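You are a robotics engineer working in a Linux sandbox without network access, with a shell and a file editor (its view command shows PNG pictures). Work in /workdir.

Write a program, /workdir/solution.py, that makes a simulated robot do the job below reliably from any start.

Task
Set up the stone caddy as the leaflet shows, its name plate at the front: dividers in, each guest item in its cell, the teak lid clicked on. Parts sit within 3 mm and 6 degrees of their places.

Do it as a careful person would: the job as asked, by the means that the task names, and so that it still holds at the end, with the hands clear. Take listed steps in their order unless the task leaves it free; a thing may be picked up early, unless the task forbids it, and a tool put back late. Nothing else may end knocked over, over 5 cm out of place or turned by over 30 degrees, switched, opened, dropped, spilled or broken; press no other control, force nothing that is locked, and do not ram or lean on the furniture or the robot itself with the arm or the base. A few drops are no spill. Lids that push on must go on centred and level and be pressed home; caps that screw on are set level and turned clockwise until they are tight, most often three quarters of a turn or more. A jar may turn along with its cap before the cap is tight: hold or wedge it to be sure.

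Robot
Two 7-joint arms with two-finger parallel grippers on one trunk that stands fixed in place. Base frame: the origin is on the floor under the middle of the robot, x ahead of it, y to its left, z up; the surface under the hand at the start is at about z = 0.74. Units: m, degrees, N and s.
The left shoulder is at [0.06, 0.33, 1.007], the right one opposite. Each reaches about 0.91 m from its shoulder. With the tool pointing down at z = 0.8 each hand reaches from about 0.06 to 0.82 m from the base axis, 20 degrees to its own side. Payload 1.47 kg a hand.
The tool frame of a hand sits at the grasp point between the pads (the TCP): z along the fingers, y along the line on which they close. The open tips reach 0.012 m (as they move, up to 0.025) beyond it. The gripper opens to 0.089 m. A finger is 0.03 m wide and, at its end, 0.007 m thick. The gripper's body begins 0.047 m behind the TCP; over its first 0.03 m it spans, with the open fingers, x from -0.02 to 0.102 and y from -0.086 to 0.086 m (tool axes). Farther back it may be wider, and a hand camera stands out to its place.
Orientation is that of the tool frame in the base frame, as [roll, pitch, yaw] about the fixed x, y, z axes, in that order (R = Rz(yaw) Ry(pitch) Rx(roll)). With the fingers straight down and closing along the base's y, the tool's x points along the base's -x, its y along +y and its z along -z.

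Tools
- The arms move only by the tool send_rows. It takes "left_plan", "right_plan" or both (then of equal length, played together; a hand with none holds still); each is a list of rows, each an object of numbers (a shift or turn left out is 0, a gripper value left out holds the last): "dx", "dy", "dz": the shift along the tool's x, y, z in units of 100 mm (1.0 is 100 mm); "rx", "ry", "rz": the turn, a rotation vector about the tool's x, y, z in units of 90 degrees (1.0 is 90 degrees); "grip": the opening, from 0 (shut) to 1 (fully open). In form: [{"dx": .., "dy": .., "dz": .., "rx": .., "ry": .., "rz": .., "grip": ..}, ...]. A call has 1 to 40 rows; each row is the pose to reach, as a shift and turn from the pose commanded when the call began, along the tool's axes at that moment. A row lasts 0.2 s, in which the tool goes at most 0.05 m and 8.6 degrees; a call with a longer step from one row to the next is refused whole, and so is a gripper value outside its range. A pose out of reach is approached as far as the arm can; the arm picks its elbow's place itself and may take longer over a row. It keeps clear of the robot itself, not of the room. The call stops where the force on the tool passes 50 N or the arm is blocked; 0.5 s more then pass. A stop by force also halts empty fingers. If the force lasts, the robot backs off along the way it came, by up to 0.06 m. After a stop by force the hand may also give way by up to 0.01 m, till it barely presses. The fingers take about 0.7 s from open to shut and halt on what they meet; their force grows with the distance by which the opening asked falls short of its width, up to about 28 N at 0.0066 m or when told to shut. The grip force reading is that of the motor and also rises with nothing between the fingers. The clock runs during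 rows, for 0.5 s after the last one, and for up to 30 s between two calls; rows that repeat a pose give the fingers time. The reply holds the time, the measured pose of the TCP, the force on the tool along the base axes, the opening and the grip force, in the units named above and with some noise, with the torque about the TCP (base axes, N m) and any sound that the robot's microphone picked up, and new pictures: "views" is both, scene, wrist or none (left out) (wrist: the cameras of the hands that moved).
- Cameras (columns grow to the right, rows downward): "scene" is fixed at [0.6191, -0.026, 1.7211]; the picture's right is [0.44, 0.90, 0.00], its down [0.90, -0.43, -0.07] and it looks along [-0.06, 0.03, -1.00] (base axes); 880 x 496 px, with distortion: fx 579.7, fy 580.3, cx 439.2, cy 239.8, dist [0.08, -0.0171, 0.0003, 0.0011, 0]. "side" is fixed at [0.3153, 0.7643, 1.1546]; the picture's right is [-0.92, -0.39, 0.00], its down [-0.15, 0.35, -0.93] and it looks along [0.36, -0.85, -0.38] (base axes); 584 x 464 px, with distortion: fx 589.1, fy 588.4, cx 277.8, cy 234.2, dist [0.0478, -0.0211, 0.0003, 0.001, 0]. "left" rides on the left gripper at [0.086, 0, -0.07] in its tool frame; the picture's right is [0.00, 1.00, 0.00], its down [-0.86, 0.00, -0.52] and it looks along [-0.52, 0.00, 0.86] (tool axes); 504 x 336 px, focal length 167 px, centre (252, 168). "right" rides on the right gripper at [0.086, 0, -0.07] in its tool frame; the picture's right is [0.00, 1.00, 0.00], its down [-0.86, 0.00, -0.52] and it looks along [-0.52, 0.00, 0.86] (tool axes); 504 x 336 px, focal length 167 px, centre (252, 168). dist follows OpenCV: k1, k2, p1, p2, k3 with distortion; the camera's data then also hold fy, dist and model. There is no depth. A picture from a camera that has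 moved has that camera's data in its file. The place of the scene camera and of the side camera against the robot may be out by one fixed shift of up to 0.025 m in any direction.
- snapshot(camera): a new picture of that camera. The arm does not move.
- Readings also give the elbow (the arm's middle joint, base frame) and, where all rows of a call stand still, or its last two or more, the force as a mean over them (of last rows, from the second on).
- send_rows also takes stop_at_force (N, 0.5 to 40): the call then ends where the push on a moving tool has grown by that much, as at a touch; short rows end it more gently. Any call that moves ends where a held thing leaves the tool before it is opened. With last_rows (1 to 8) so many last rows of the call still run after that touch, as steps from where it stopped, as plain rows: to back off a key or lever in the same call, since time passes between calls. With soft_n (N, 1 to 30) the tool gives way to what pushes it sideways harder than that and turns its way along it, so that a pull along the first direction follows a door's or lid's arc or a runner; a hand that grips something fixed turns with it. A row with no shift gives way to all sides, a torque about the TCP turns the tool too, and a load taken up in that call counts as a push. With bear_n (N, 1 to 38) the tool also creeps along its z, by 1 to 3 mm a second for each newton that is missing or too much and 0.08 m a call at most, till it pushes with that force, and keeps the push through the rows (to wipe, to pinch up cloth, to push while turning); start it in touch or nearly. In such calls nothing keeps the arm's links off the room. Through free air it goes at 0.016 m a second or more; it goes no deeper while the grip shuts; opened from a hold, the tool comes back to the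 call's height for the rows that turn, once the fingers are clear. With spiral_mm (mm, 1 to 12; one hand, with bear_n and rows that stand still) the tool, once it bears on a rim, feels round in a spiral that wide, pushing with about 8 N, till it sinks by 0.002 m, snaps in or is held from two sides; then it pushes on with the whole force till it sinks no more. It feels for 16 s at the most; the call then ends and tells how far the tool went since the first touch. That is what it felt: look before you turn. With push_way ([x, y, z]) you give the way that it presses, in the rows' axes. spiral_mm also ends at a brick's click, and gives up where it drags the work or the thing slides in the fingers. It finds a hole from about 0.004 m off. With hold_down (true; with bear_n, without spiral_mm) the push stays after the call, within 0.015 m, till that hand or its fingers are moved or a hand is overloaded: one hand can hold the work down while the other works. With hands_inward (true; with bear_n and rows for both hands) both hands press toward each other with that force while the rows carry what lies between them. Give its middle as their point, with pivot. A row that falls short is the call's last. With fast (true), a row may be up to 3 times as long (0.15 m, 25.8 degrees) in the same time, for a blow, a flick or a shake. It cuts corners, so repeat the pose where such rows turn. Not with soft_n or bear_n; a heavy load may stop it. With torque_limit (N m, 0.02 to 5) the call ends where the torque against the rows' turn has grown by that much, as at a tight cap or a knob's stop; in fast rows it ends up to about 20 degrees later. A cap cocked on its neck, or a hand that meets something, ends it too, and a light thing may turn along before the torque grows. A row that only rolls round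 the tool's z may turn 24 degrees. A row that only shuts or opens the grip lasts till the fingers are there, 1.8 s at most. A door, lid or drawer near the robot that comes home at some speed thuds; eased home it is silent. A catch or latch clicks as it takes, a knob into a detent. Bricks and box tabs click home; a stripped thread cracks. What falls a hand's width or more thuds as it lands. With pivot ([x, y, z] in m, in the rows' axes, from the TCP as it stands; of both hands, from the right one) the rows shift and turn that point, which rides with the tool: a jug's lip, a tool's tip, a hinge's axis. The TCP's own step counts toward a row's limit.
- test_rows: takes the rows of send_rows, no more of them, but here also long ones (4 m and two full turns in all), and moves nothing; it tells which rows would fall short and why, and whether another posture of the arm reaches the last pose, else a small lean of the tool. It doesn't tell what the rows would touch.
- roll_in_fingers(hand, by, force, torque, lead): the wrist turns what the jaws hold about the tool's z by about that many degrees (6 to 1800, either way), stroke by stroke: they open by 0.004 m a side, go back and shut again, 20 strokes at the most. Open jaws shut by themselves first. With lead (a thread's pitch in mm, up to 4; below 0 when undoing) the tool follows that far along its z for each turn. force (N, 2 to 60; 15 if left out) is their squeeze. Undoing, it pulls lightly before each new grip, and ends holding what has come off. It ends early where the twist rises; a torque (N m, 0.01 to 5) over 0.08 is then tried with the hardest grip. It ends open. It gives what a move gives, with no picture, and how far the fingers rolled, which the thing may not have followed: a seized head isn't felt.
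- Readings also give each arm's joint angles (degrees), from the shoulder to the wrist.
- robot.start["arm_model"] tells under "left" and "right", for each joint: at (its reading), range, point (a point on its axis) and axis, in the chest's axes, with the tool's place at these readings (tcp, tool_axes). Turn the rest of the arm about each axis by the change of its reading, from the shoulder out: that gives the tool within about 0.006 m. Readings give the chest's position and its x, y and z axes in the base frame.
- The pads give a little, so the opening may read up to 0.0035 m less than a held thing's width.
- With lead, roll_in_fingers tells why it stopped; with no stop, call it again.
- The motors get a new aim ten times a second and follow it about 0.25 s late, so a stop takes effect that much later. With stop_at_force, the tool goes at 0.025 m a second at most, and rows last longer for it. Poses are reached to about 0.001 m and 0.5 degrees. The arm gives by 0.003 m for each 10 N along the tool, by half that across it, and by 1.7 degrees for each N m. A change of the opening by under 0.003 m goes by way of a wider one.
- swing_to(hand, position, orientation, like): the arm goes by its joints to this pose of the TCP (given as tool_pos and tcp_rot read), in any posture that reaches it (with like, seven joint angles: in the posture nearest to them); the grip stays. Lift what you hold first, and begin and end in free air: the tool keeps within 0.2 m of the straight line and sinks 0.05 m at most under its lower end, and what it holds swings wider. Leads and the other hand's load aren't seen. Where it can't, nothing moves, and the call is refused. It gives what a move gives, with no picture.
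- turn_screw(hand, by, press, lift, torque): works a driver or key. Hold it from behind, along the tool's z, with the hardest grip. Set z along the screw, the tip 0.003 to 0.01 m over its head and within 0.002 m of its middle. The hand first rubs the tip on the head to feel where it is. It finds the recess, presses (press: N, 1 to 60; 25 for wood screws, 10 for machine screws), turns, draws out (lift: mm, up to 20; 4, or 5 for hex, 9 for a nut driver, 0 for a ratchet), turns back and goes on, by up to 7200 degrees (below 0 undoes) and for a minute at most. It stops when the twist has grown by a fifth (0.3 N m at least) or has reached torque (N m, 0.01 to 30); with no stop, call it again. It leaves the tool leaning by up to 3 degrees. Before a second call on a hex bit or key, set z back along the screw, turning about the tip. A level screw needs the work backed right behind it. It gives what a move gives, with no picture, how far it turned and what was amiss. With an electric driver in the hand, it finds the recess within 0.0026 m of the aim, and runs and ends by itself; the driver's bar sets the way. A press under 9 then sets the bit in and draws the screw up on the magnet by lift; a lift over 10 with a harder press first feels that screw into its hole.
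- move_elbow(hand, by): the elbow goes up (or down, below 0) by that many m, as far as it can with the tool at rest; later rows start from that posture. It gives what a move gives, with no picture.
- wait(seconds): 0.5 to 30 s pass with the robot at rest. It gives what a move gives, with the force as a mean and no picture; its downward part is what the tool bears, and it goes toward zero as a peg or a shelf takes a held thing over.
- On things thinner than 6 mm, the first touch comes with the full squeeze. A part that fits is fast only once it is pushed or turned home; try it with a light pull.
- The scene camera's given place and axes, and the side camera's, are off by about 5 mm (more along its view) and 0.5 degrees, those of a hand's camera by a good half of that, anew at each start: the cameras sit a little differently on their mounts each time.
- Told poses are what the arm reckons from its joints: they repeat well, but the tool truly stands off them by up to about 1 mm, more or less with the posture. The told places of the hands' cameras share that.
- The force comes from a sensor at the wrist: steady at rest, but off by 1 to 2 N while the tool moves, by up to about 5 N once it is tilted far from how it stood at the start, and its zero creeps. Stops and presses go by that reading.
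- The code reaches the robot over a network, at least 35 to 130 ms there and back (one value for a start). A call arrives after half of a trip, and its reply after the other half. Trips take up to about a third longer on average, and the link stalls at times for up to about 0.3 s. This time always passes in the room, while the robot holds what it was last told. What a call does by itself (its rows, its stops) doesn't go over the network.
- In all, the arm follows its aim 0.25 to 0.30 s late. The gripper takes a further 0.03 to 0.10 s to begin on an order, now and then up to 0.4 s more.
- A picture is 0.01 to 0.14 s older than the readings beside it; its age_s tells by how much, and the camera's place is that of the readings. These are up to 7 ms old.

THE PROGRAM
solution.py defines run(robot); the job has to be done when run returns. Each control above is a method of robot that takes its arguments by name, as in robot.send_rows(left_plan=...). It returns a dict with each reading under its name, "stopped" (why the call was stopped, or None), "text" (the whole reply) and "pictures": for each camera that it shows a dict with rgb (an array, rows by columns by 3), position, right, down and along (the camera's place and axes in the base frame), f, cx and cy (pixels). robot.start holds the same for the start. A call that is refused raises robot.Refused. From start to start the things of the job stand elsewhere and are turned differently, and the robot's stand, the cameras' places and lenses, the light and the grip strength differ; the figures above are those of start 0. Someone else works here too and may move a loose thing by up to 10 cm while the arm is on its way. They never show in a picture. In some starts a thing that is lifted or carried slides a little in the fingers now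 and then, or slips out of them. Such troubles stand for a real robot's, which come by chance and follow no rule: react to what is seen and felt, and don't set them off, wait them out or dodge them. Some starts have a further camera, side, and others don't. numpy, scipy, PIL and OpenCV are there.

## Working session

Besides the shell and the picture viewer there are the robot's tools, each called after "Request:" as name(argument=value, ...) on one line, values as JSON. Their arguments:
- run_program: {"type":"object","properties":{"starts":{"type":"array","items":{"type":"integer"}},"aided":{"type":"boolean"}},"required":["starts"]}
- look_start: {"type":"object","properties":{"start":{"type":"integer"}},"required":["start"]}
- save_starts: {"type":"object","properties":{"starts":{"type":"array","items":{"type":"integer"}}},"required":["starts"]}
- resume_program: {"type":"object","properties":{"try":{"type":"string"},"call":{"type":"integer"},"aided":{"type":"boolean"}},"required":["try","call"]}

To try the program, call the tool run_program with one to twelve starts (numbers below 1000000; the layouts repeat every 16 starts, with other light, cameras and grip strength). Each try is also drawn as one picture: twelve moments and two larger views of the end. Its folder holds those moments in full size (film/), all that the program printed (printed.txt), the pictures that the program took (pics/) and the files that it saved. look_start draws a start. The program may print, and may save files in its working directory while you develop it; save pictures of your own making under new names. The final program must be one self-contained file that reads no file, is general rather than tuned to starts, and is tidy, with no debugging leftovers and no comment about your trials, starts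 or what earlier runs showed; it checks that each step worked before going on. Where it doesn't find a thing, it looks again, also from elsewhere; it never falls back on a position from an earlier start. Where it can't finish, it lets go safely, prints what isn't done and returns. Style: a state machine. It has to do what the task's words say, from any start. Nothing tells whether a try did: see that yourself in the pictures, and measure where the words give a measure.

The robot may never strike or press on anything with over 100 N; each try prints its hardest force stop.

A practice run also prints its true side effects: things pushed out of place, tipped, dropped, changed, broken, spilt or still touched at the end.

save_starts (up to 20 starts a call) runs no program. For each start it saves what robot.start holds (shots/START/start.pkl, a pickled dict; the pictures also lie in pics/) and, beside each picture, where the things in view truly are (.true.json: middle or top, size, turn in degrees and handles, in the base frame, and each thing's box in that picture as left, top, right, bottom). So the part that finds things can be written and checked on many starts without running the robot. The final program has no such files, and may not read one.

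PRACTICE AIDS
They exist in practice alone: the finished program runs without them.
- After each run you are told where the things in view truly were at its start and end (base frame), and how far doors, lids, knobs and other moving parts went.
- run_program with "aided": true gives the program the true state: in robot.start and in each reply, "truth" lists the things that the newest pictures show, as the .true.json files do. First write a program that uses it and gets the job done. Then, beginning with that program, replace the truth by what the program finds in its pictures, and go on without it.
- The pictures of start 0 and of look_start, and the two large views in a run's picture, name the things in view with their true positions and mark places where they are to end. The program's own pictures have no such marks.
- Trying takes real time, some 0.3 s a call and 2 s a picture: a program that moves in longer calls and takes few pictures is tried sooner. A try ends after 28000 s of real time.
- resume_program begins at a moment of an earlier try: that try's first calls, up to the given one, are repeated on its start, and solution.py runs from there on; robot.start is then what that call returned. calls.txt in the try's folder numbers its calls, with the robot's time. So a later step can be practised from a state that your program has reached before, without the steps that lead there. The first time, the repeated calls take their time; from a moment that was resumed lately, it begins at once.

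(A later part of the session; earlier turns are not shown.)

```bash
cd /workdir; cat src/f_world.py src/g_arms.py
```

```text
# ---------------------------------------------------------------------------------------------
# What is known of the table
# ---------------------------------------------------------------------------------------------

class World:
    """The things, where they were last seen, and the bare table between them."""

    def __init__(self):
        self.fixes = {camera: np.zeros(6) for camera in ('scene', 'side', 'left', 'right')}
        self.leaflet, self.stand = make_leaflet(), make_stand()
        self.caddy, self.parts = make_caddy(), make_parts()
        self.jar, self.lid = self.parts[-2:]
        self.front_known = False
        self.room = np.zeros(GROUND.shape[:2], np.float32)

    def known(self, *but):
        return [thing for thing in [self.leaflet, self.caddy] + self.parts
                if thing.pose is not None and thing not in but]

    def loose(self):
        return [part for part in self.parts if not part.placed]

    def place_of(self, part):
        """The pose that the part is to have."""
        return (self.jar if part is self.lid else self.caddy).pose @ part.home

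    def obstacles(self, *but):
        return self.known(*but) + [self.stand] * (self.stand.pose is not None)

    def hiders(self, *but):
        return [(thing.shape, thing.pose) for thing in self.obstacles(*but)]

    def hidden(self, points, eye, *but):
        """Which of the points are hidden from the eye by something."""
        hidden = np.zeros(len(points), bool)
        for shape, pose in self.hiders(*but):
            starts = apply(inverse(pose), points)
            hidden |= shape.crosses(starts, apply(inverse(pose), eye) - starts, 0.005)
        return hidden

    def move_caddy(self, pose):
        """Gives the caddy a new pose; what is in it goes along."""
        for part in self.parts:
            if part.placed:
                part.pose = pose @ inverse(self.caddy.pose) @ part.pose
        self.caddy.pose = pose

    def others(self, thing):
        """What else is known; the parts in the caddy count as the caddy."""
        inside = [part for part in self.parts if part.placed and thing is self.caddy]
        return self.known(thing, *inside)

    def gone(self, view, thing, least):
        """Whether the view shows that the thing has left its place."""
        merit = Search(view, thing, self.others(thing)).merit(thing.pose)
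        log('merit', view.camera, thing.name, merit)
        return merit is not None and merit < least

    def find(self, view, thing):
        """Seeks the thing all over the table; tells whether it was found."""
        best, found = 0.85, None
        hiders = [(other.shape, other.pose) for other in self.others(thing)]
        for merit, pose, rest in Search(view, thing, self.others(thing)).anywhere():
            mistaken = {rest, thing.rest} == {'racked', 'upright'}      # they look alike from afar
            if merit > 0.5 and not mistaken and not self.over_caddy(thing, pose):
                estimate = measure([view], thing, pose, rest, hiders)
                score = merit + 0.5 * estimate.share + 0.1 * (rest == thing.rest)
                log('find', view.camera, thing.name, rest, merit, estimate.share, estimate.pose[:3, 3] * 1000)
                if score > best:
                    best, found = score, (estimate.pose, rest)
        if found and thing is self.caddy and self.front_known:
            flipped = abs(wrap(yaw_of(found[0]) - yaw_of(thing.pose))) > 90
            self.move_caddy(found[0] @ turn('z', 180 * flipped))
        elif found:
            thing.pose, thing.rest = found
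            if thing.rest == 'fallen':
                thing.fell_near = thing.middle
        return found is not None

    def over_caddy(self, thing, pose):
        if thing is self.caddy or self.caddy.pose is None:
            return False
        middle = apply(inverse(self.caddy.pose) @ pose, thing.shape.middle)
        return np.all(np.abs(middle[:2]) < CADDY_HALF)

    def likely_spot(self, view, part):
        """Where to look for a fallen part: where its colour shows near the place of its fall, or
        farther off once that has been in vain."""
        if part.pose is not None:
            return part.middle
        chart = seen_from_above(view, Search(view, part, self.known(part)).own, TABLE + RIM)
        away = np.linalg.norm(GROUND - part.fell_near[:2], axis=-1) / (1 + 2 * len(part.looked))
        chart = cv2.blur(chart, (11, 11)) * np.exp(-(away / 0.15) ** 2)
        for spot in part.looked:
            chart[np.linalg.norm(GROUND - spot[:2], axis=-1) < 0.05] = 0
        cell = np.unravel_index(chart.argmax(), chart.shape)
        log('spot', chart[cell], GROUND[cell] * 1000, part.fell_near * 1000)
        return np.r_[GROUND[cell] if chart[cell] > 0.08 else part.fell_near[:2], TABLE + 0.075]

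    def locate(self, views, part, spot):
        """Finds out how the part lies near the spot, be it on the table or on something else;
        tells whether it was found."""
        space = coloured_space([Search(view, part, self.known(part)) for view in views], spot)
        if len(space) < 10:
            return False
        middle, found = np.median(space, axis=0), []
        searches = [Search(view, part, self.known(part), middle[2] - 0.03) for view in views]
        for pose, rest in first_guesses(searches, middle):
            pose = climb(searches, pose, rest)
            for start in (pose, part.turned_over(pose))[:1 if rest in ('upright', 'racked') else 2]:
                estimate = measure(views, part, start, rest, self.hiders(part), (6, 4, 3, 2, 1.5))
                found.append((max(overlap(searches, estimate.pose), 0), estimate, rest))
        most = max(covered for covered, _, _ in found) + 1
        scores = [covered / most + estimate.share + 0.15 * (rest != 'astray')
                  for covered, estimate, rest in found]
        for i in np.argsort(scores)[::-1][:6]: log('locate', part.name, found[i][2], found[i][0] / most, found[i][1].share, found[i][1].sought, apply(found[i][1].pose, part.shape.middle) * 1000, 'z', found[i][1].pose[:3, 2])
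        _, estimate, rest = found[int(np.argmax(scores))]
        if estimate.share < 0.35:
            return False
        part.pose, part.rest, part.fell_near = estimate.pose, rest, None
        if len(part.shape.solids) == 1:
            self.judge_way_up(views, part)
        return True

    def contrast_of_marks(self, views, part, pose):
        """How much the part's best seen mark stands out from the surface on both sides of it."""
        best = 0.0
        for view, (points, way, step) in itertools.product(views, part.marks):
            points, way, step = apply(pose, points), pose[:3, :3] @ way, pose[:3, :3] @ step
            pixels, eye = view.project(np.array([points, points - step, points + step])), view.pose[:3, 3]
            shown = view.open_to(pixels[0]) & ~self.hidden(points + way * 0.004, eye, part)
            if shown.mean() > 0.4 and unit(eye - points[0]) @ way > 0.25:
                colours = np.log(view.sample(view.rgb, pixels) + 10)[:, shown]
                best = max(best, np.linalg.norm(colours[1:] - colours[0], axis=-1).min(0).mean())
        return best

    def judge_way_up(self, views, part):
        """For a part whose outline is the same both ways up: turns its pose over if the marks show
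        better so. Where they don't tell, the more upright pose is taken."""
        poses = part.pose, part.turned_over(part.pose)
        contrasts = [self.contrast_of_marks(views, part, pose) for pose in poses]
        log('   marks', *contrasts)
        part.in_doubt = max(contrasts) < 2 * min(contrasts) + 0.15
        part.pose = poses[np.argmax([pose[2, 2] for pose in poses] if part.in_doubt else contrasts)]

    def survey(self, view):
        """Forgets the loose parts that have left their places, and seeks all that is missing."""
        if self.leaflet.pose is None:
            merit, pose = find_leaflet(view, self.leaflet)
            if merit < 0.5:
                raise Setback('the leaflet is not to be seen')
            self.leaflet.pose = measure([view], self.leaflet, pose, 'upright', [], (4, 3, 2)).pose
        for part in self.loose():
            if part.pose is not None and self.gone(view, part, 0.5):
                part.forget()
        if self.caddy.pose is None or self.gone(view, self.caddy, 0.7):
            self.find(view, self.caddy)
        for part in self.loose():
            if part.pose is None and not part.held:
                self.find(view, part)
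        racked = [part.pose for part in self.loose() if part.pose is not None and part.rest == 'racked']
        if len(racked) == 3:
            self.stand.pose = standing(*np.mean(racked, axis=0)[:2, 3], TABLE, yaw_of(racked[0]))
        self.chart_room(view)

    def align_scene(self, view):
        """Corrects the fixed camera's place by the caddy, which has been measured from close by."""
        seen = climb([Search(view, self.caddy, [])], self.caddy.pose, self.caddy.rest)
        place = self.fixes[view.camera][:3] + view.told[:3, :3].T @ (self.caddy.pose - seen)[:3, 3]
        if length(place) > 0.04:
            raise Setback('the caddy has been moved')
        self.fixes[view.camera][:3] = place
        caddy = Estimate(self.caddy.shape, self.caddy.colours, self.caddy.pose, np.zeros(6))
        fit([(view, [caddy])], self.hiders(self.caddy), camera_spread=(0.02, 0.02, 0.015, 0.5, 0.5, 0.5))
        log('aligned', self.fixes[view.camera][:3] * 1000, caddy.share)
        for thing in [self.leaflet] + self.loose():
            if thing.rest != 'astray':
                thing.pose = None
        self.survey(view)

    def plate_shows(self, view, side):
        """Whether the brass plate is seen on the caddy's long wall toward side."""
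        y = CADDY_HALF[1] * np.sign(self.caddy.pose[:3, 1] @ side)
        points = apply(self.caddy.pose, [(x, y, z) for x in np.linspace(-0.022, 0.022, 12)
                                         for z in np.linspace(0.008, 0.032, 13)])
        pixels = view.project(points)
        free = view.open_to(pixels) & ~self.hidden(points, view.pose[:3, 3], self.caddy)
        brass = view.sample(view.masks['yellow'], pixels[None])[0]
        log('plate', free.mean(), brass[free].mean())
        return free.mean() > 0.3 and brass[free].mean() > 0.04

    def fit_caddy(self, views, hiders=(), camera_spread=None):
        """Fits the caddy, which may be some way off its known pose."""
        caddy = self.caddy
        start = climb([Search(views[0], caddy, self.others(caddy))], caddy.pose, caddy.rest)
        estimate = Estimate(caddy.shape, caddy.colours, start, (0.02, 0.02, 0, 0, 0, 3))
        fit([(view, [estimate]) for view in views], self.hiders(caddy) + list(hiders),
            (8, 6, 4, 3, 2, 1.5, 1.5), camera_spread)
        return estimate

    def measure_caddy(self, views, calibrate):
        """Measures the caddy from close by; with calibrate, also how the camera is mounted."""
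        estimate = self.fit_caddy(views, (), (0.004,) * 3 + (0.5,) * 3 if calibrate else None)
        log('caddy', calibrate, (estimate.pose - self.caddy.pose)[:2, 3] * 1000, estimate.matched, estimate.sought, estimate.change[6], self.fixes[views[0].camera][:3] * 1000, np.degrees(self.fixes[views[0].camera][3:]))
        if estimate.share < 0.4:
            if calibrate:
                self.fixes[views[0].camera][:] = 0
            raise Setback('the caddy is not where it was')
        self.move_caddy(estimate.pose)

    def refine(self, views, part):
        """Measures a loose part from close by. The last of the views must show it there, and its
        neighbours where they were."""
        search = Search(views[-1], part, self.known(part))
        rough = len(views) == 1 and part.rest != 'astray'
        pose = climb([search], part.pose, part.rest) if rough else part.pose
        estimate = measure(views, part, pose, part.rest, self.hiders(part), (6, 4, 3, 2, 1.5))
        merit = search.merit(estimate.pose)
        log('refine', part.name, 'merit', merit, 'share', estimate.share, estimate.sought, 'climb', (pose - part.pose)[:2, 3] * 1000, 'moved', (estimate.pose - part.pose)[:2, 3] * 1000, wrap(yaw_of(estimate.pose) - yaw_of(part.pose)), 'at', estimate.pose[:2, 3] * 1000)
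        if estimate.share < 0.5 or (len(views) == 1 if merit is None else merit < 0.3):
            part.forget()
            raise Setback('the %s is not where it was' % part.name)
        part.pose = estimate.pose
        for other in self.loose():
            if (other is not part and other.pose is not None and not other.is_divider
                    and length(other.middle - part.middle) < 0.25 and self.gone(views[-1], other, 0.1)):
                other.forget()
                raise Setback('the %s has been moved' % other.name)

    def measure_hold(self, view, hand):
        """Measures how the held part sits in the fingers. It may have sunk there, and a divider
        may have pitched."""
        part, down = hand.held, -view.tool[2, :3]
        spread = (0.0004, 0.0003, 0.003, 0.2, 4 * part.is_divider, 0.2)
        estimates = [Estimate(part.shape, part.colours, shift(*down * sunk) @ hand.hold, spread,
                              shift(z=tip_reach(hand.gap) - 0.006), in_hand=True)
                     for sunk in (0.001, 0.005, 0.009)[:1 if part.is_divider else 3]]
        for estimate in estimates:
            fit([(view, [estimate])], self.hiders())
        best = max(estimates, key=lambda estimate: estimate.share)
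        log('hold', part.name, (best.pose - hand.hold)[:3, 3] * 1000, np.degrees(best.change[3:6]), best.matched, best.sought)
        if abs(np.degrees(best.change[4])) > 1.2:
            hand.hold = best.pose
        elif not part.is_divider:
            hand.hold = shift(*down * max(down @ (best.pose - hand.hold)[:3, 3], 0)) @ hand.hold

    def track(self, views, thing, pose, spread, hiders=()):
        """Fits a thing that should be much at this pose."""
        estimate = Estimate(thing.shape, thing.colours, pose, spread)
        fit([(view, [estimate]) for view in views], self.hiders(thing) + list(hiders))
        log('track', thing.name, estimate.change[:3] * 1000, np.degrees(estimate.change[3:6]), estimate.matched, estimate.sought)
        return estimate

    def sight_in(self, view, hand):
        """Measures the held part and what it goes into in one picture."""
        self.measure_hold(view, hand)
        held = [(hand.held.shape, hand.pose @ hand.hold)]
        caddy = self.track([view], self.caddy, self.caddy.pose, (5e-4, 5e-4, 0, 0, 0, 0.3), held)
        if caddy.share < 0.85:
            caddy = max(caddy, self.fit_caddy([view], held), key=lambda estimate: estimate.share)
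            log('wide', caddy.share, (caddy.pose - self.caddy.pose)[:2, 3] * 1000)
        if caddy.share < 0.5:
            self.find(view, self.caddy)
            raise Setback('the caddy is not where it was')
        self.move_caddy(caddy.pose)
        if hand.held is self.lid:
            jar = self.track([view], self.jar, self.jar.pose, (5e-4, 5e-4, 0, 0, 0, 0), held)
            self.jar.pose = jar.pose

    def sits(self, views, part):
        """Whether the views show the part down at its place, and upright; if so, notes that."""
        place, spin = self.place_of(part), 3 * bool(part.period)
        free = self.track(views, part, place, (0.001, 0.001, 0.004, 3, 3, spin))
        if free.share < 0.4 or free.matched < 20 or free.change[2] > 0.0035 or lean_of(free.pose) > 5:
            return False
        if not part.is_divider:
            place = self.track(views, part, place, (0.001, 0.001, 0, 0, 0, spin)).pose
        part.pose, part.rest, part.fell_near = place, 'upright', None
        return True

    def missing(self, view):
        """The items that should show in the caddy by their colours, and don't."""
        return [part for part in self.parts if not part.is_divider and part is not self.jar
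                and (Search(view, part, []).merit(part.pose) or 0) < 0.25]

    def chart_room(self, view):
        """Maps how far each spot is from anything but bare table and the known things."""
        bare = view.masks['table'] & ~view.masks['dark']
        for thing in self.known(self.leaflet):
            if thing.rest != 'racked':
                mask, window = view.silhouette(thing.shape, thing.pose, 5)
                bare[window] |= mask
        bare = cv2.morphologyEx(bare.astype(np.uint8), cv2.MORPH_CLOSE, disc(2))
        chart = seen_from_above(view, bare, TABLE + STAND_TOP / 2) > 0.5
        self.room = cv2.distanceTransform(chart.astype(np.uint8), cv2.DIST_L2, 5) * CELL

    def room_at(self, points):
        cells = np.round((points[..., :2] - GROUND[0, 0]) / CELL).astype(int)
        cells = np.clip(cells, 0, np.array(self.room.shape) - 1)
        return self.room[cells[..., 0], cells[..., 1]]

    def clearance(self, points, *but):
        """How near the points come to a thing, or to low clutter; 0.03 at the most."""
        points = points.reshape(-1, 3)
        least = 0.03
        low = points[points[:, 2] < TABLE + STAND_TOP + least]
        if len(low):
            above = np.maximum(low[:, 2] - TABLE - STAND_TOP, 0)
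            least = min(least, np.hypot(self.room_at(low), above).min())
        for thing in self.obstacles(*but):
            corners = apply(thing.pose, thing.shape.corners)
            near = np.all((points > corners.min(0) - least) & (points < corners.max(0) + least), 1)
            if near.any():
                local = apply(inverse(thing.pose), points[near])
                least = min(least, thing.shape.distance(local).min())
        return least


# ---------------------------------------------------------------------------------------------
# The arms
# ---------------------------------------------------------------------------------------------

MOST_STRETCH, MOST_ROLL = 0.641, 160


def pointing_down(x, y, z, yaw):
    """The tool's pose with the fingers straight down and the camera on the bearing yaw."""
    return standing(x, y, z, yaw) @ DOWN


def between(start, end, stride, swing=8.0):
    """Poses along the straight way to end, at most stride and swing apart."""
    step = untwist(inverse(start) @ end)
    count = int(np.ceil(max(length(step[:3]) / stride, np.degrees(length(step[3:])) / swing, 0.5)))
    return [start @ twist(step * i / count) for i in range(1, count + 1)]


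class Hand:
    """One arm, moved by the poses of its tool."""

    def __init__(self, robot, name, side):
        self.robot, self.name, self.side = robot, name, side
        self.shoulder = np.array([0.06, 0.33 * side, 1.007])
        self.sounds = ''                    # what was heard in its moves since the last pick
        self.read(robot.start)
        self.aim = self.pose
        self.held = self.hold = None        # the part in the fingers, and its pose in the tool
        self.parked = self.calibrated = False

    def read(self, reply):
        self.reply = reply
        self.sounds += reply.get('heard', '')
        self.pose = shift(*reply[self.name + '_tool_pos'])
        angles = reply[self.name + '_tcp_rot']
        self.pose[:3, :3] = Rotation.from_euler('xyz', angles, degrees=True).as_matrix()
        self.gap = reply[self.name + '_finger_gap']
        force = reply.get(self.name + '_mean force', reply[self.name + '_force'])
        self.load = np.array([force, reply[self.name + '_wrist_torque']], float)

    def stretch(self, pose):
        """How far the arm has to span from the shoulder to the wrist."""
        span = pose[:3, 3] - 0.247 * pose[:3, 2] - self.shoulder
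        along = span @ pose[:3, 2]
        return np.hypot(along, length(span - along * pose[:3, 2]) - 0.076)

    def azimuth(self, pose):
        return bearing(pose[:3, 3] - self.shoulder)

    def roll(self, pose):
        """The turn of the last joint: 0 with the camera away from the shoulder."""
        yaw = np.degrees(np.arctan2(pose[1, 0] + pose[0, 1], pose[0, 0] - pose[1, 1]))
        return wrap(yaw - self.azimuth(pose))

    def wound(self):
        """The present roll, on the side to which the last joint is truly turned."""
        joint = self.reply[self.name + '_joint angles'][6] * self.side
        return joint + wrap(self.roll(self.aim) - joint)

    def reaches(self, pose):
        return (self.stretch(pose) < MOST_STRETCH + 1e-4 and abs(self.roll(pose)) < MOST_ROLL
                and length((pose[:3, 3] - 0.247 * pose[:3, 2] - self.shoulder)[:2]) > 0.2)

    def drawn_in(self, pose):
        """The pose, brought toward the shoulder as far as the arm's length asks."""
        while self.stretch(pose) > MOST_STRETCH:
            pose = shift(*unit((self.shoulder - pose[:3, 3])[:2]) * 0.002) @ pose
        return pose

    def send(self, poses, opening=None, **options):
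        """Runs rows through the poses; tells whether they ran to their end."""
        self.parked = False
        for first in range(0, len(poses), 20):
            rows = []
            for pose in poses[first:first + 20]:
                step = untwist(inverse(self.aim) @ pose) * np.repeat((10, 2 / np.pi), 3)
                rows.append(dict(zip(('dx', 'dy', 'dz', 'rx', 'ry', 'rz'), step.tolist())))
                if opening is not None:
                    rows[-1]['grip'] = float(min(opening / FULL_GAP, 1))
            self.read(self.robot.send_rows(**{self.name + '_plan': rows}, **options))
            self.aim = pose
            short = length((self.pose - pose)[:3, 3]) > 0.006 and 'of reach' in self.reply['text']
            if short or self.reply['stopped']:
                self.aim = self.pose
                return False
        return True

    def follow(self, poses, stride=0.04, opening=None, rest=0):
        """Goes through the poses in free air, and rests for so many rows at the last."""
        way = [step for start, end in zip([self.aim] + poses, poses)
               for step in between(start, end, stride)]
        if not self.send(way + way[-1:] * rest, opening):
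            why = self.reply['stopped'] or 'out of reach'
            raise Setback('the %s hand was stopped: %s' % (self.name, why))

    def feel(self, goal, force, stride=0.004):
        """Goes straight toward the goal; tells whether it touched something before."""
        start = self.aim
        if self.send(between(start, goal, stride), stop_at_force=force):
            return False
        way = unit((goal - start)[:3, 3])
        self.aim = shift(*way * (way @ (self.pose - goal)[:3, 3])) @ goal
        return True

    def grip(self, opening):
        self.send([self.aim], opening)

    def settle(self, goal):
        """Comes down onto the goal closely. The arm doesn't follow very small steps, so each
        correction goes by way of a pose above, turned a little."""
        for _ in range(5):
            self.follow([goal @ shift(z=-0.005) @ turn('z', 3)] * 2 + [goal], rest=3)
            miss = untwist(inverse(goal) @ self.pose)
            if length(miss[:2]) < 0.0004 and np.degrees(np.abs(miss[3:])).max() < 0.25:
                break
            self.aim = goal @ twist(0.6 * miss)

    def look(self, fixes):
        self.send([self.aim] * 2, views='wrist')
        return View(self.name, self.reply['pictures'][self.name], fixes, self.pose, self.gap)

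    def park(self):
        """Swings in beside the trunk, clear of the cameras' sight, with the elbow up."""
        if not self.parked:
            place = [0.27, 0.41 * self.side, 1.0]
            azimuth = bearing(place - self.shoulder)
            self.read(self.robot.swing_to(
                hand=self.name, position=place, orientation=[180.0, 0.0, 90.0 * self.side],
                like=[-azimuth * self.side, 0, 0, 110, 0, 60, 90 - abs(azimuth)]))
            self.aim, self.parked = self.pose, True
```

```bash
cd /workdir; cat src/h_planning.py
```

```text
# ---------------------------------------------------------------------------------------------
# Planning
# ---------------------------------------------------------------------------------------------

FRONT_YAW = -90.0       # the caddy's yaw with its name plate toward the robot
PLAY = 0.003            # how far each finger opens to let go of something
FORK = 0.014            # the gap between the finger tips for dragging something


def swept(poses, points):
    return np.array([apply(pose, points) for pose in poses])


def plan_route(world, hand, goal, opening):
    """A way up, over and down to the goal, as low as the things between allow. A long way passes
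    above all loose parts, since one may have been moved into it."""
    start, skin = hand.aim, gripper_points(max(opening or 0, hand.gap))
    if hand.held:
        skin = np.vstack([skin, apply(hand.hold, hand.held.shape.skin)])

    def clearance(poses):
        steps = poses[:1] + [step for a, b in zip(poses, poses[1:]) for step in between(a, b, 0.01, 4)]
        return world.clearance(swept(steps, skin))

    turned = hand.roll(goal) - hand.wound() + wrap(hand.azimuth(goal) - hand.azimuth(start))
    tilted = untwist(inverse(start) @ turn('z', -turned) @ goal) * (0, 0, 0, 1, 1, 1)
    span = goal[:3, 3] - start[:3, 3]
    count = int(max(length(span[:2]) / 0.03, np.hypot(turned, np.degrees(length(tilted))) / 7.5)) + 1
    at_ends = min(clearance([start]), clearance([goal]), 0.008) - 0.003
    lowest = max(start[2, 3], goal[2, 3])
    floor = TABLE + 0.02
    if length(span[:2]) > 0.05:
        floor = TABLE + max([0.012] + [part.top for part in world.loose() if not part.held]) + 0.008
    for inward, height in itertools.product((0, 0.06, 0.12), np.arange(lowest, lowest + 0.25, 0.01)):
        over = []
        for s in np.linspace(0, 1, count + 1):
            pose = turn('z', turned * s) @ start @ twist(tilted * s)
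            pose[:3, 3] = start[:3, 3] + span * s
            pose[:2, 3] += unit((hand.shoulder - pose[:3, 3])[:2]) * inward * np.sin(np.pi * s)
            pose[2, 3] = height
            over.append(pose)
        up, down = between(start, over[0], 0.02), between(over[-1], goal, 0.02)
        up, over, down = ([hand.drawn_in(pose) for pose in leg] for leg in (up, over, down))
        if (swept(over, skin)[..., 2].min() > floor and clearance(over) > 0.014
                and clearance([start] + up) > at_ends and clearance(over[-1:] + down) > at_ends):
            return up + over + over[-1:] + down
    raise Setback('there is no free way for the %s hand' % hand.name)


def plan_hold(world, hand, part, pose, grasp, play, least=0.001, taste=lambda tool: 0.0):
    """The best turn for the hand to hold the part at this pose, the fingers open by play.

    Returns its score and the part's pose, spun to suit; the score is None if nothing suits.
    """
    best = None, None
    skin = gripper_points(grasp.width + 2 * play)
    for spun in (pose @ spin for spin in part.spins()):
        tool = spun @ grasp.pose
        way = [tool, tool @ shift(z=-0.015), tool @ shift(z=-0.03), shift(z=0.015) @ tool]
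        if (abs(tool[2, 1]) > 0.72 or tool[2, 2] > -0.6 or not all(map(hand.reaches, way))
                or part.has_failed(tips_of(tool, grasp.width))):
            continue
        points = swept(way, skin)
        clearance = world.clearance(points, part)
        if clearance > least and points[..., 2].min() > TABLE + 0.001:
            score = (100 * min(clearance, 0.008) + taste(tool) - (hand.roll(tool) / 360) ** 2
                     - 5 * max(hand.stretch(tool) - 0.56, 0) - 3 * abs(tool[2, 1]))
            if best[0] is None or score > best[0]:
                best = score, spun
    return best


def plan_pick(world, hands, part, pose, grasps):
    """The best hand and grasp for taking the part at this pose, with the pose spun to suit and
    the fingers' play; None if there are none. Only where there is no other way may the fingers
    brush something."""
    for plays, least in (((0.012, 0.006), 0.001), ((0.002,), -0.002)):
        options = []
        for hand, grasp, play in itertools.product(hands, grasps, plays):
            score, spun = plan_hold(world, hand, part, pose, grasp, play, least)
            if score is not None:
                tool = spun @ grasp.pose
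                score += (10 * grasp.stands + 40 * play - lean_of(tool @ DOWN) / 60
                          - 0.3 * hand.stretch(tool) - 0.01 * grasps.index(grasp))
                options.append((score, hand, grasp, spun, play))
        if options:
            return max(options, key=lambda option: option[0])[1:]
    return None


def hemming(world, hands, part):
    """The loose item that keeps the hands from taking the part, if there is one."""
    near = [other for other in world.loose() if other.pose is not None and not other.is_divider
            and length(other.middle - part.middle) < 0.15 and other is not part]
    poses = {other: other.pose for other in near}
    try:
        for other in sorted(near, key=lambda other: length(other.middle - part.middle)):
            other.pose = None
            if plan_pick(world, hands, part, part.pose, part.grasps):
                return other
        return None
    finally:
        for other, pose in poses.items():
            other.pose = pose


def from_behind(part, stroke):
    """Poses of the tool from which the shut fingers would push the part, the lowest first."""
    def distance(tool):
        return part.shape.distance(apply(inverse(part.pose) @ tool, gripper_points(0))).min()

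    top = apply(part.pose, part.shape.corners)[:, 2].max()
    for z, yaw in itertools.product(np.arange(TABLE + 0.002, top, 0.003), (90, -90, 0, 180)):
        tool = pointing_down(*part.middle[:2], z + tip_reach(0), bearing(stroke) + yaw)
        way = [shift(*-unit(stroke) * back) @ tool for back in np.arange(0, 0.12, 0.004)]
        distances = np.array([distance(pose) for pose in way])
        if distances.min() < -0.002 and distances[-1] > 0.003:
            yield way[np.flatnonzero(distances <= 0.003)[-1] + 1], 0


def from_above(part, stroke):
    """Poses of the tool with both finger tips, a little apart, resting on the part's top."""
    column = part.middle + np.arange(0, 0.07, 0.001)[:, None] * (0, 0, 1)
    top = column[part.shape.distance(apply(inverse(part.pose), column)) < 0][-1]
    axis = max((part.pose[:2, :3] * (part.shape.high - part.shape.low)).T, key=length)
    for lead, lean, flip in itertools.product((0, 0.01), (0, 30, -30), (0, 180)):
        yield (pointing_down(*top + unit(stroke) * lead, bearing(axis) + flip) @ shift(0.014 * np.sign(lean))
               @ turn('y', -lean) @ shift(-0.014 * np.sign(lean), 0, -tip_reach(FORK))), FORK


def plan_drag(world, hands, part):
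    """How to move the part into free room without taking it: the hand, its pose and its gap to
    begin with, and the stroke."""
    def gain(stroke):
        rooms = [world.clearance(skin + stroke * s, part) for s in np.linspace(0, 1, 9)]
        return np.mean(rooms) + rooms[-1] + 10 * min(min(rooms) - rooms[0], 0) - 0.2 * length(stroke)

    skin = apply(part.pose, part.shape.skin)
    axis = max((part.pose[:2, :3] * (part.shape.high - part.shape.low)).T, key=length)
    strokes = [apply(turn('z', bearing(axis) + heading), (size, 0, 0))
               for heading in range(0, 360, 30) for size in (0.04, 0.08)]
    for stroke in sorted(strokes, key=gain, reverse=True):
        for tool, gap in itertools.chain(from_behind(part, stroke), from_above(part, stroke)):
            way = [shift(z=0.03) @ tool] + between(tool, shift(*stroke) @ tool, 0.004) + [tool]
            able = [hand for hand in hands if all(map(hand.reaches, way))]
            if (able and not part.has_failed(tips_of(tool, gap))
                    and world.clearance(swept(way, gripper_points(gap)), part) > 0.001):
                return min(able, key=lambda hand: hand.stretch(tool)), tool, gap, stroke
    raise Setback('no hand can get at the %s' % part.name)


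def plan_insertion(world, hand, part):
    """How to spin the held part at its place so that the fingers have most room, and the camera
    looks from outside. Fingers may brush the cartons, which are loose in their cells."""
    def outward(tool):
        return 6 * length((apply(tool, CAMERA_MOUNT) - world.caddy.middle)[:2])

    score, spun = plan_hold(world, hand, part, world.place_of(part), part.head, PLAY, -0.004, outward)
    if score is None:
        raise Setback('the hand has no room at the place of the %s' % part.name)
    return inverse(world.place_of(part)) @ spun


def serving(hands, caddy, spare=0.0):
    """The hands that reach every cell of a caddy that stands at this pose, with length to spare."""
    cells = apply(caddy, [(x, y, 0) for x in (-PITCH, PITCH) for y in (-PITCH / 2, PITCH / 2)])
    return [hand for hand in hands
            if all(hand.stretch(pointing_down(x, y, 0.96, 0)) < 0.635 - spare for x, y, _ in cells)]


def distance_to_way(way, points):
    """How near the caddy comes to each point of the table as it passes through these poses."""
    local = swept([inverse(pose) for pose in way], points)
    return np.linalg.norm(np.maximum(np.abs(local[..., :2]) - CADDY_HALF, 0), axis=-1).min(0)


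def slide_ways(start, x, y):
    """Ways to bring the caddy to a spot, front first: turning as it goes, or at one place."""
    span, turned = np.array([x, y]) - start[:2, 3], wrap(FRONT_YAW - yaw_of(start))
    moves = np.linspace(0, 1, int(length(span) / 0.015) + 2)
    turns = np.linspace(0, 1, int(abs(turned) / 6) + 2)
    stages = [[(s, s) for s in max(moves, turns, key=len)]]
    for at in (0, 0.5, 1):
        stages.append([(s, 0) for s in moves if s < at] + [(at, t) for t in turns]
                      + [(s, 1) for s in moves if s > at])
    return [[standing(*(start[:2, 3] + span * s), TABLE, yaw_of(start) + turned * t) for s, t in stage]
            for stage in stages]


def plan_slide(world, hands):
    """Where to slide the caddy so that the least has to be shifted: its way (empty if it may
    stay) and the parts that stand in that way."""
    start, loose = world.caddy.pose, [part for part in world.loose() if part.pose is not None]
    middles = np.array([part.middle for part in loose]).reshape(-1, 3)
    sizes = np.array([np.linalg.norm((apply(part.pose, part.shape.corners) - part.middle)[:, :2],
                                     axis=1).max() for part in loose])
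    fixed = np.array([part.is_divider for part in loose], bool)
    near = {hand: np.array([hand.stretch(pointing_down(x, y, 0.81, 0)) < MOST_STRETCH
                            for x, y, _ in middles], bool) for hand in hands}
    outline = world.caddy.shape.skin[world.caddy.shape.skin[:, 2] == 0]
    least_room = min(0.015, world.room_at(apply(start, outline)).min() - 0.003)

    ways = [[]] if abs(wrap(yaw_of(start) - FRONT_YAW)) < 3 else []
    for x, y in itertools.product(np.arange(0.48, 0.71, 0.02), np.arange(-0.12, 0.21, 0.02)):
        ways += slide_ways(start, x, y)
    best = np.inf, None, None
    for way in ways:
        end = way[-1] if way else start
        servers = serving(hands, end, 0.012 if way else 0)
        far = ~np.any([near[hand] for hand in servers], axis=0)
        if not servers or (far & fixed).any():
            continue
        blocking, cost = np.zeros(len(loose), bool), 0.8 * (len(servers) < len(hands))
        if way:
            room = world.room_at(swept(way, outline)).min(1)
            if room.min() < max(least_room, 0.001) or room[-1] < 0.025:
                continue
            blocking = ~fixed & (distance_to_way(way, middles) < sizes + 0.016)
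            cost += 0.5 + 2 * length((end - start)[:2, 3]) + 2 * abs(end[0, 3] - 0.56)
        cost += (far | blocking).sum()
        if cost < best[0]:
            best = cost, way, [part for part, blocks in zip(loose, blocking) if blocks]
    if best[1] is None:
        raise Setback('the caddy cannot be brought within reach')
    return best[1:]


def plan_wall_grip(world, hands, way):
    """The hand, and its pose on the caddy, that can slide it farthest along the way; and how far."""
    best, skin = (0, 0, None, None), gripper_points(0.036)
    height = FLOOR + 0.010 + tip_reach(WALL)
    walls = [(side, 0) for side in range(4)] + list(itertools.product((0, 2), (-PITCH, PITCH)))
    for hand, (side, along), flip in itertools.product(hands, walls, (0, 180)):
        place = turn('z', 90 * side) @ shift(along, CADDY_HALF[1 - side % 2] - WALL / 2, height)
        grip = place @ turn('z', flip) @ DOWN
        tools = [pose @ grip for pose in way]
        count = 0
        while (count < len(way) and hand.reaches(shift(z=0.04) @ tools[count])
               and abs(hand.roll(tools[count]) - hand.roll(tools[max(count - 1, 0)])) < 90
               and world.clearance(apply(tools[count], skin), world.caddy) > 0.002):
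            count += 1
        if count > 1:
            ease = -max(map(hand.stretch, tools[:count])) - 0.05 * (side % 2) - 3 * abs(along)
            best = max(best, (count, ease, hand, grip), key=lambda option: option[:2])
    if best[2] is None:
        raise Setback('no hand can take hold of the caddy')
    return best[2], best[3], best[0]


def plan_spot(world, hand, part, grasp, servers, way):
    """A free spot, off the caddy's way, where this hand can stand the part for a serving hand;
    or, if its grasp doesn't allow that, lay it down so that it can be stood from there."""
    lie = part.rests['upright' if grasp.stands else 'fallen'][0]
    takers = servers if grasp.stands else [hand]
    next_grasps = [part.head] if grasp.stands else [other for other in part.grasps if other.stands]
    needed = 0.03 + np.linalg.norm(apply(lie, part.shape.corners)[:, :2], axis=1).max()
    spots = GROUND[::5, ::5].reshape(-1, 2)
    spots = np.c_[spots, np.full(len(spots), TABLE + 0.007)]
    spots = spots[(spots[:, 0] > 0.36) & (np.abs(spots[:, 1]) < 0.42)]
    space = np.min([distance_to_way(way + [world.caddy.pose], spots), world.room_at(spots)]
                   + [thing.shape.distance(apply(inverse(thing.pose), spots))
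                      - 0.07 * (thing.rest in ('fallen', 'astray')) for thing in world.known(part)],
                   axis=0)
    cost = np.linalg.norm(spots - hand.pose[:3, 3], axis=1) - 5 * np.minimum(space, needed + 0.025)
    for x, y, _ in spots[space > needed][np.argsort(cost[space > needed])]:
        if all(taker.stretch(pointing_down(x, y, 0.9, 0)) > 0.6 for taker in takers):
            continue
        for askew in (0, 45, -45, 90, -90):
            pose = standing(x, y, TABLE, bearing(hand.shoulder - (x, y, 0)) + 90 + askew) @ lie
            _, spun = plan_hold(world, hand, part, pose, grasp, 0.008, 0.004)
            if spun is not None and plan_pick(world, takers, part, spun, next_grasps):
                return spun
    raise Setback('there is no free spot for the %s' % part.name)


def plan_meeting(giver, taker):
    """How a divider can pass between the two hands, each leaning in from its own side: the
    giver's pose, and the taker's grasp with its pose in the giver's tool. The more upright that
    grasp is, the better."""
    part, options = giver.held, []
    body, ahead = Shape(*finger_blocks(giver.gap), *bulk_solids()), np.array([0, 0, 1])
    for grasp, spin in itertools.product(part.grasps, part.spins()):
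        taking = giver.hold @ spin @ grasp.pose
        way = [taking @ shift(z=-back) for back in (0, 0.04, 0.08)]
        if (grasp.width > part.head.width or abs(taking[2, 2]) > 0.5
                or body.distance(swept(way, gripper_points(0.035))).min() < 0.008):
            continue
        across, down = unit(ahead - taking[:3, 2]), unit(ahead + taking[:3, 2])
        frame = shift(*apply(giver.hold, part.shape.middle))
        frame[:3, :3] = np.c_[np.cross(across, down), across, down]
        for yaw in range(-45, 46, 15):
            giving = pointing_down(0.52, 0, 0.94, yaw + 90 - 90 * giver.side) @ inverse(frame)
            if giver.reaches(giving) and taker.reaches(giving @ taking):
                strain = max(abs(giver.roll(giving)), abs(taker.roll(giving @ taking))) + abs(yaw)
                options.append((strain + 10 * grasp.slant, giving, grasp, taking))
    if not options:
        raise Setback('the hands cannot pass the %s between them' % part.name)
    return min(options, key=lambda option: option[0])[1:]
```

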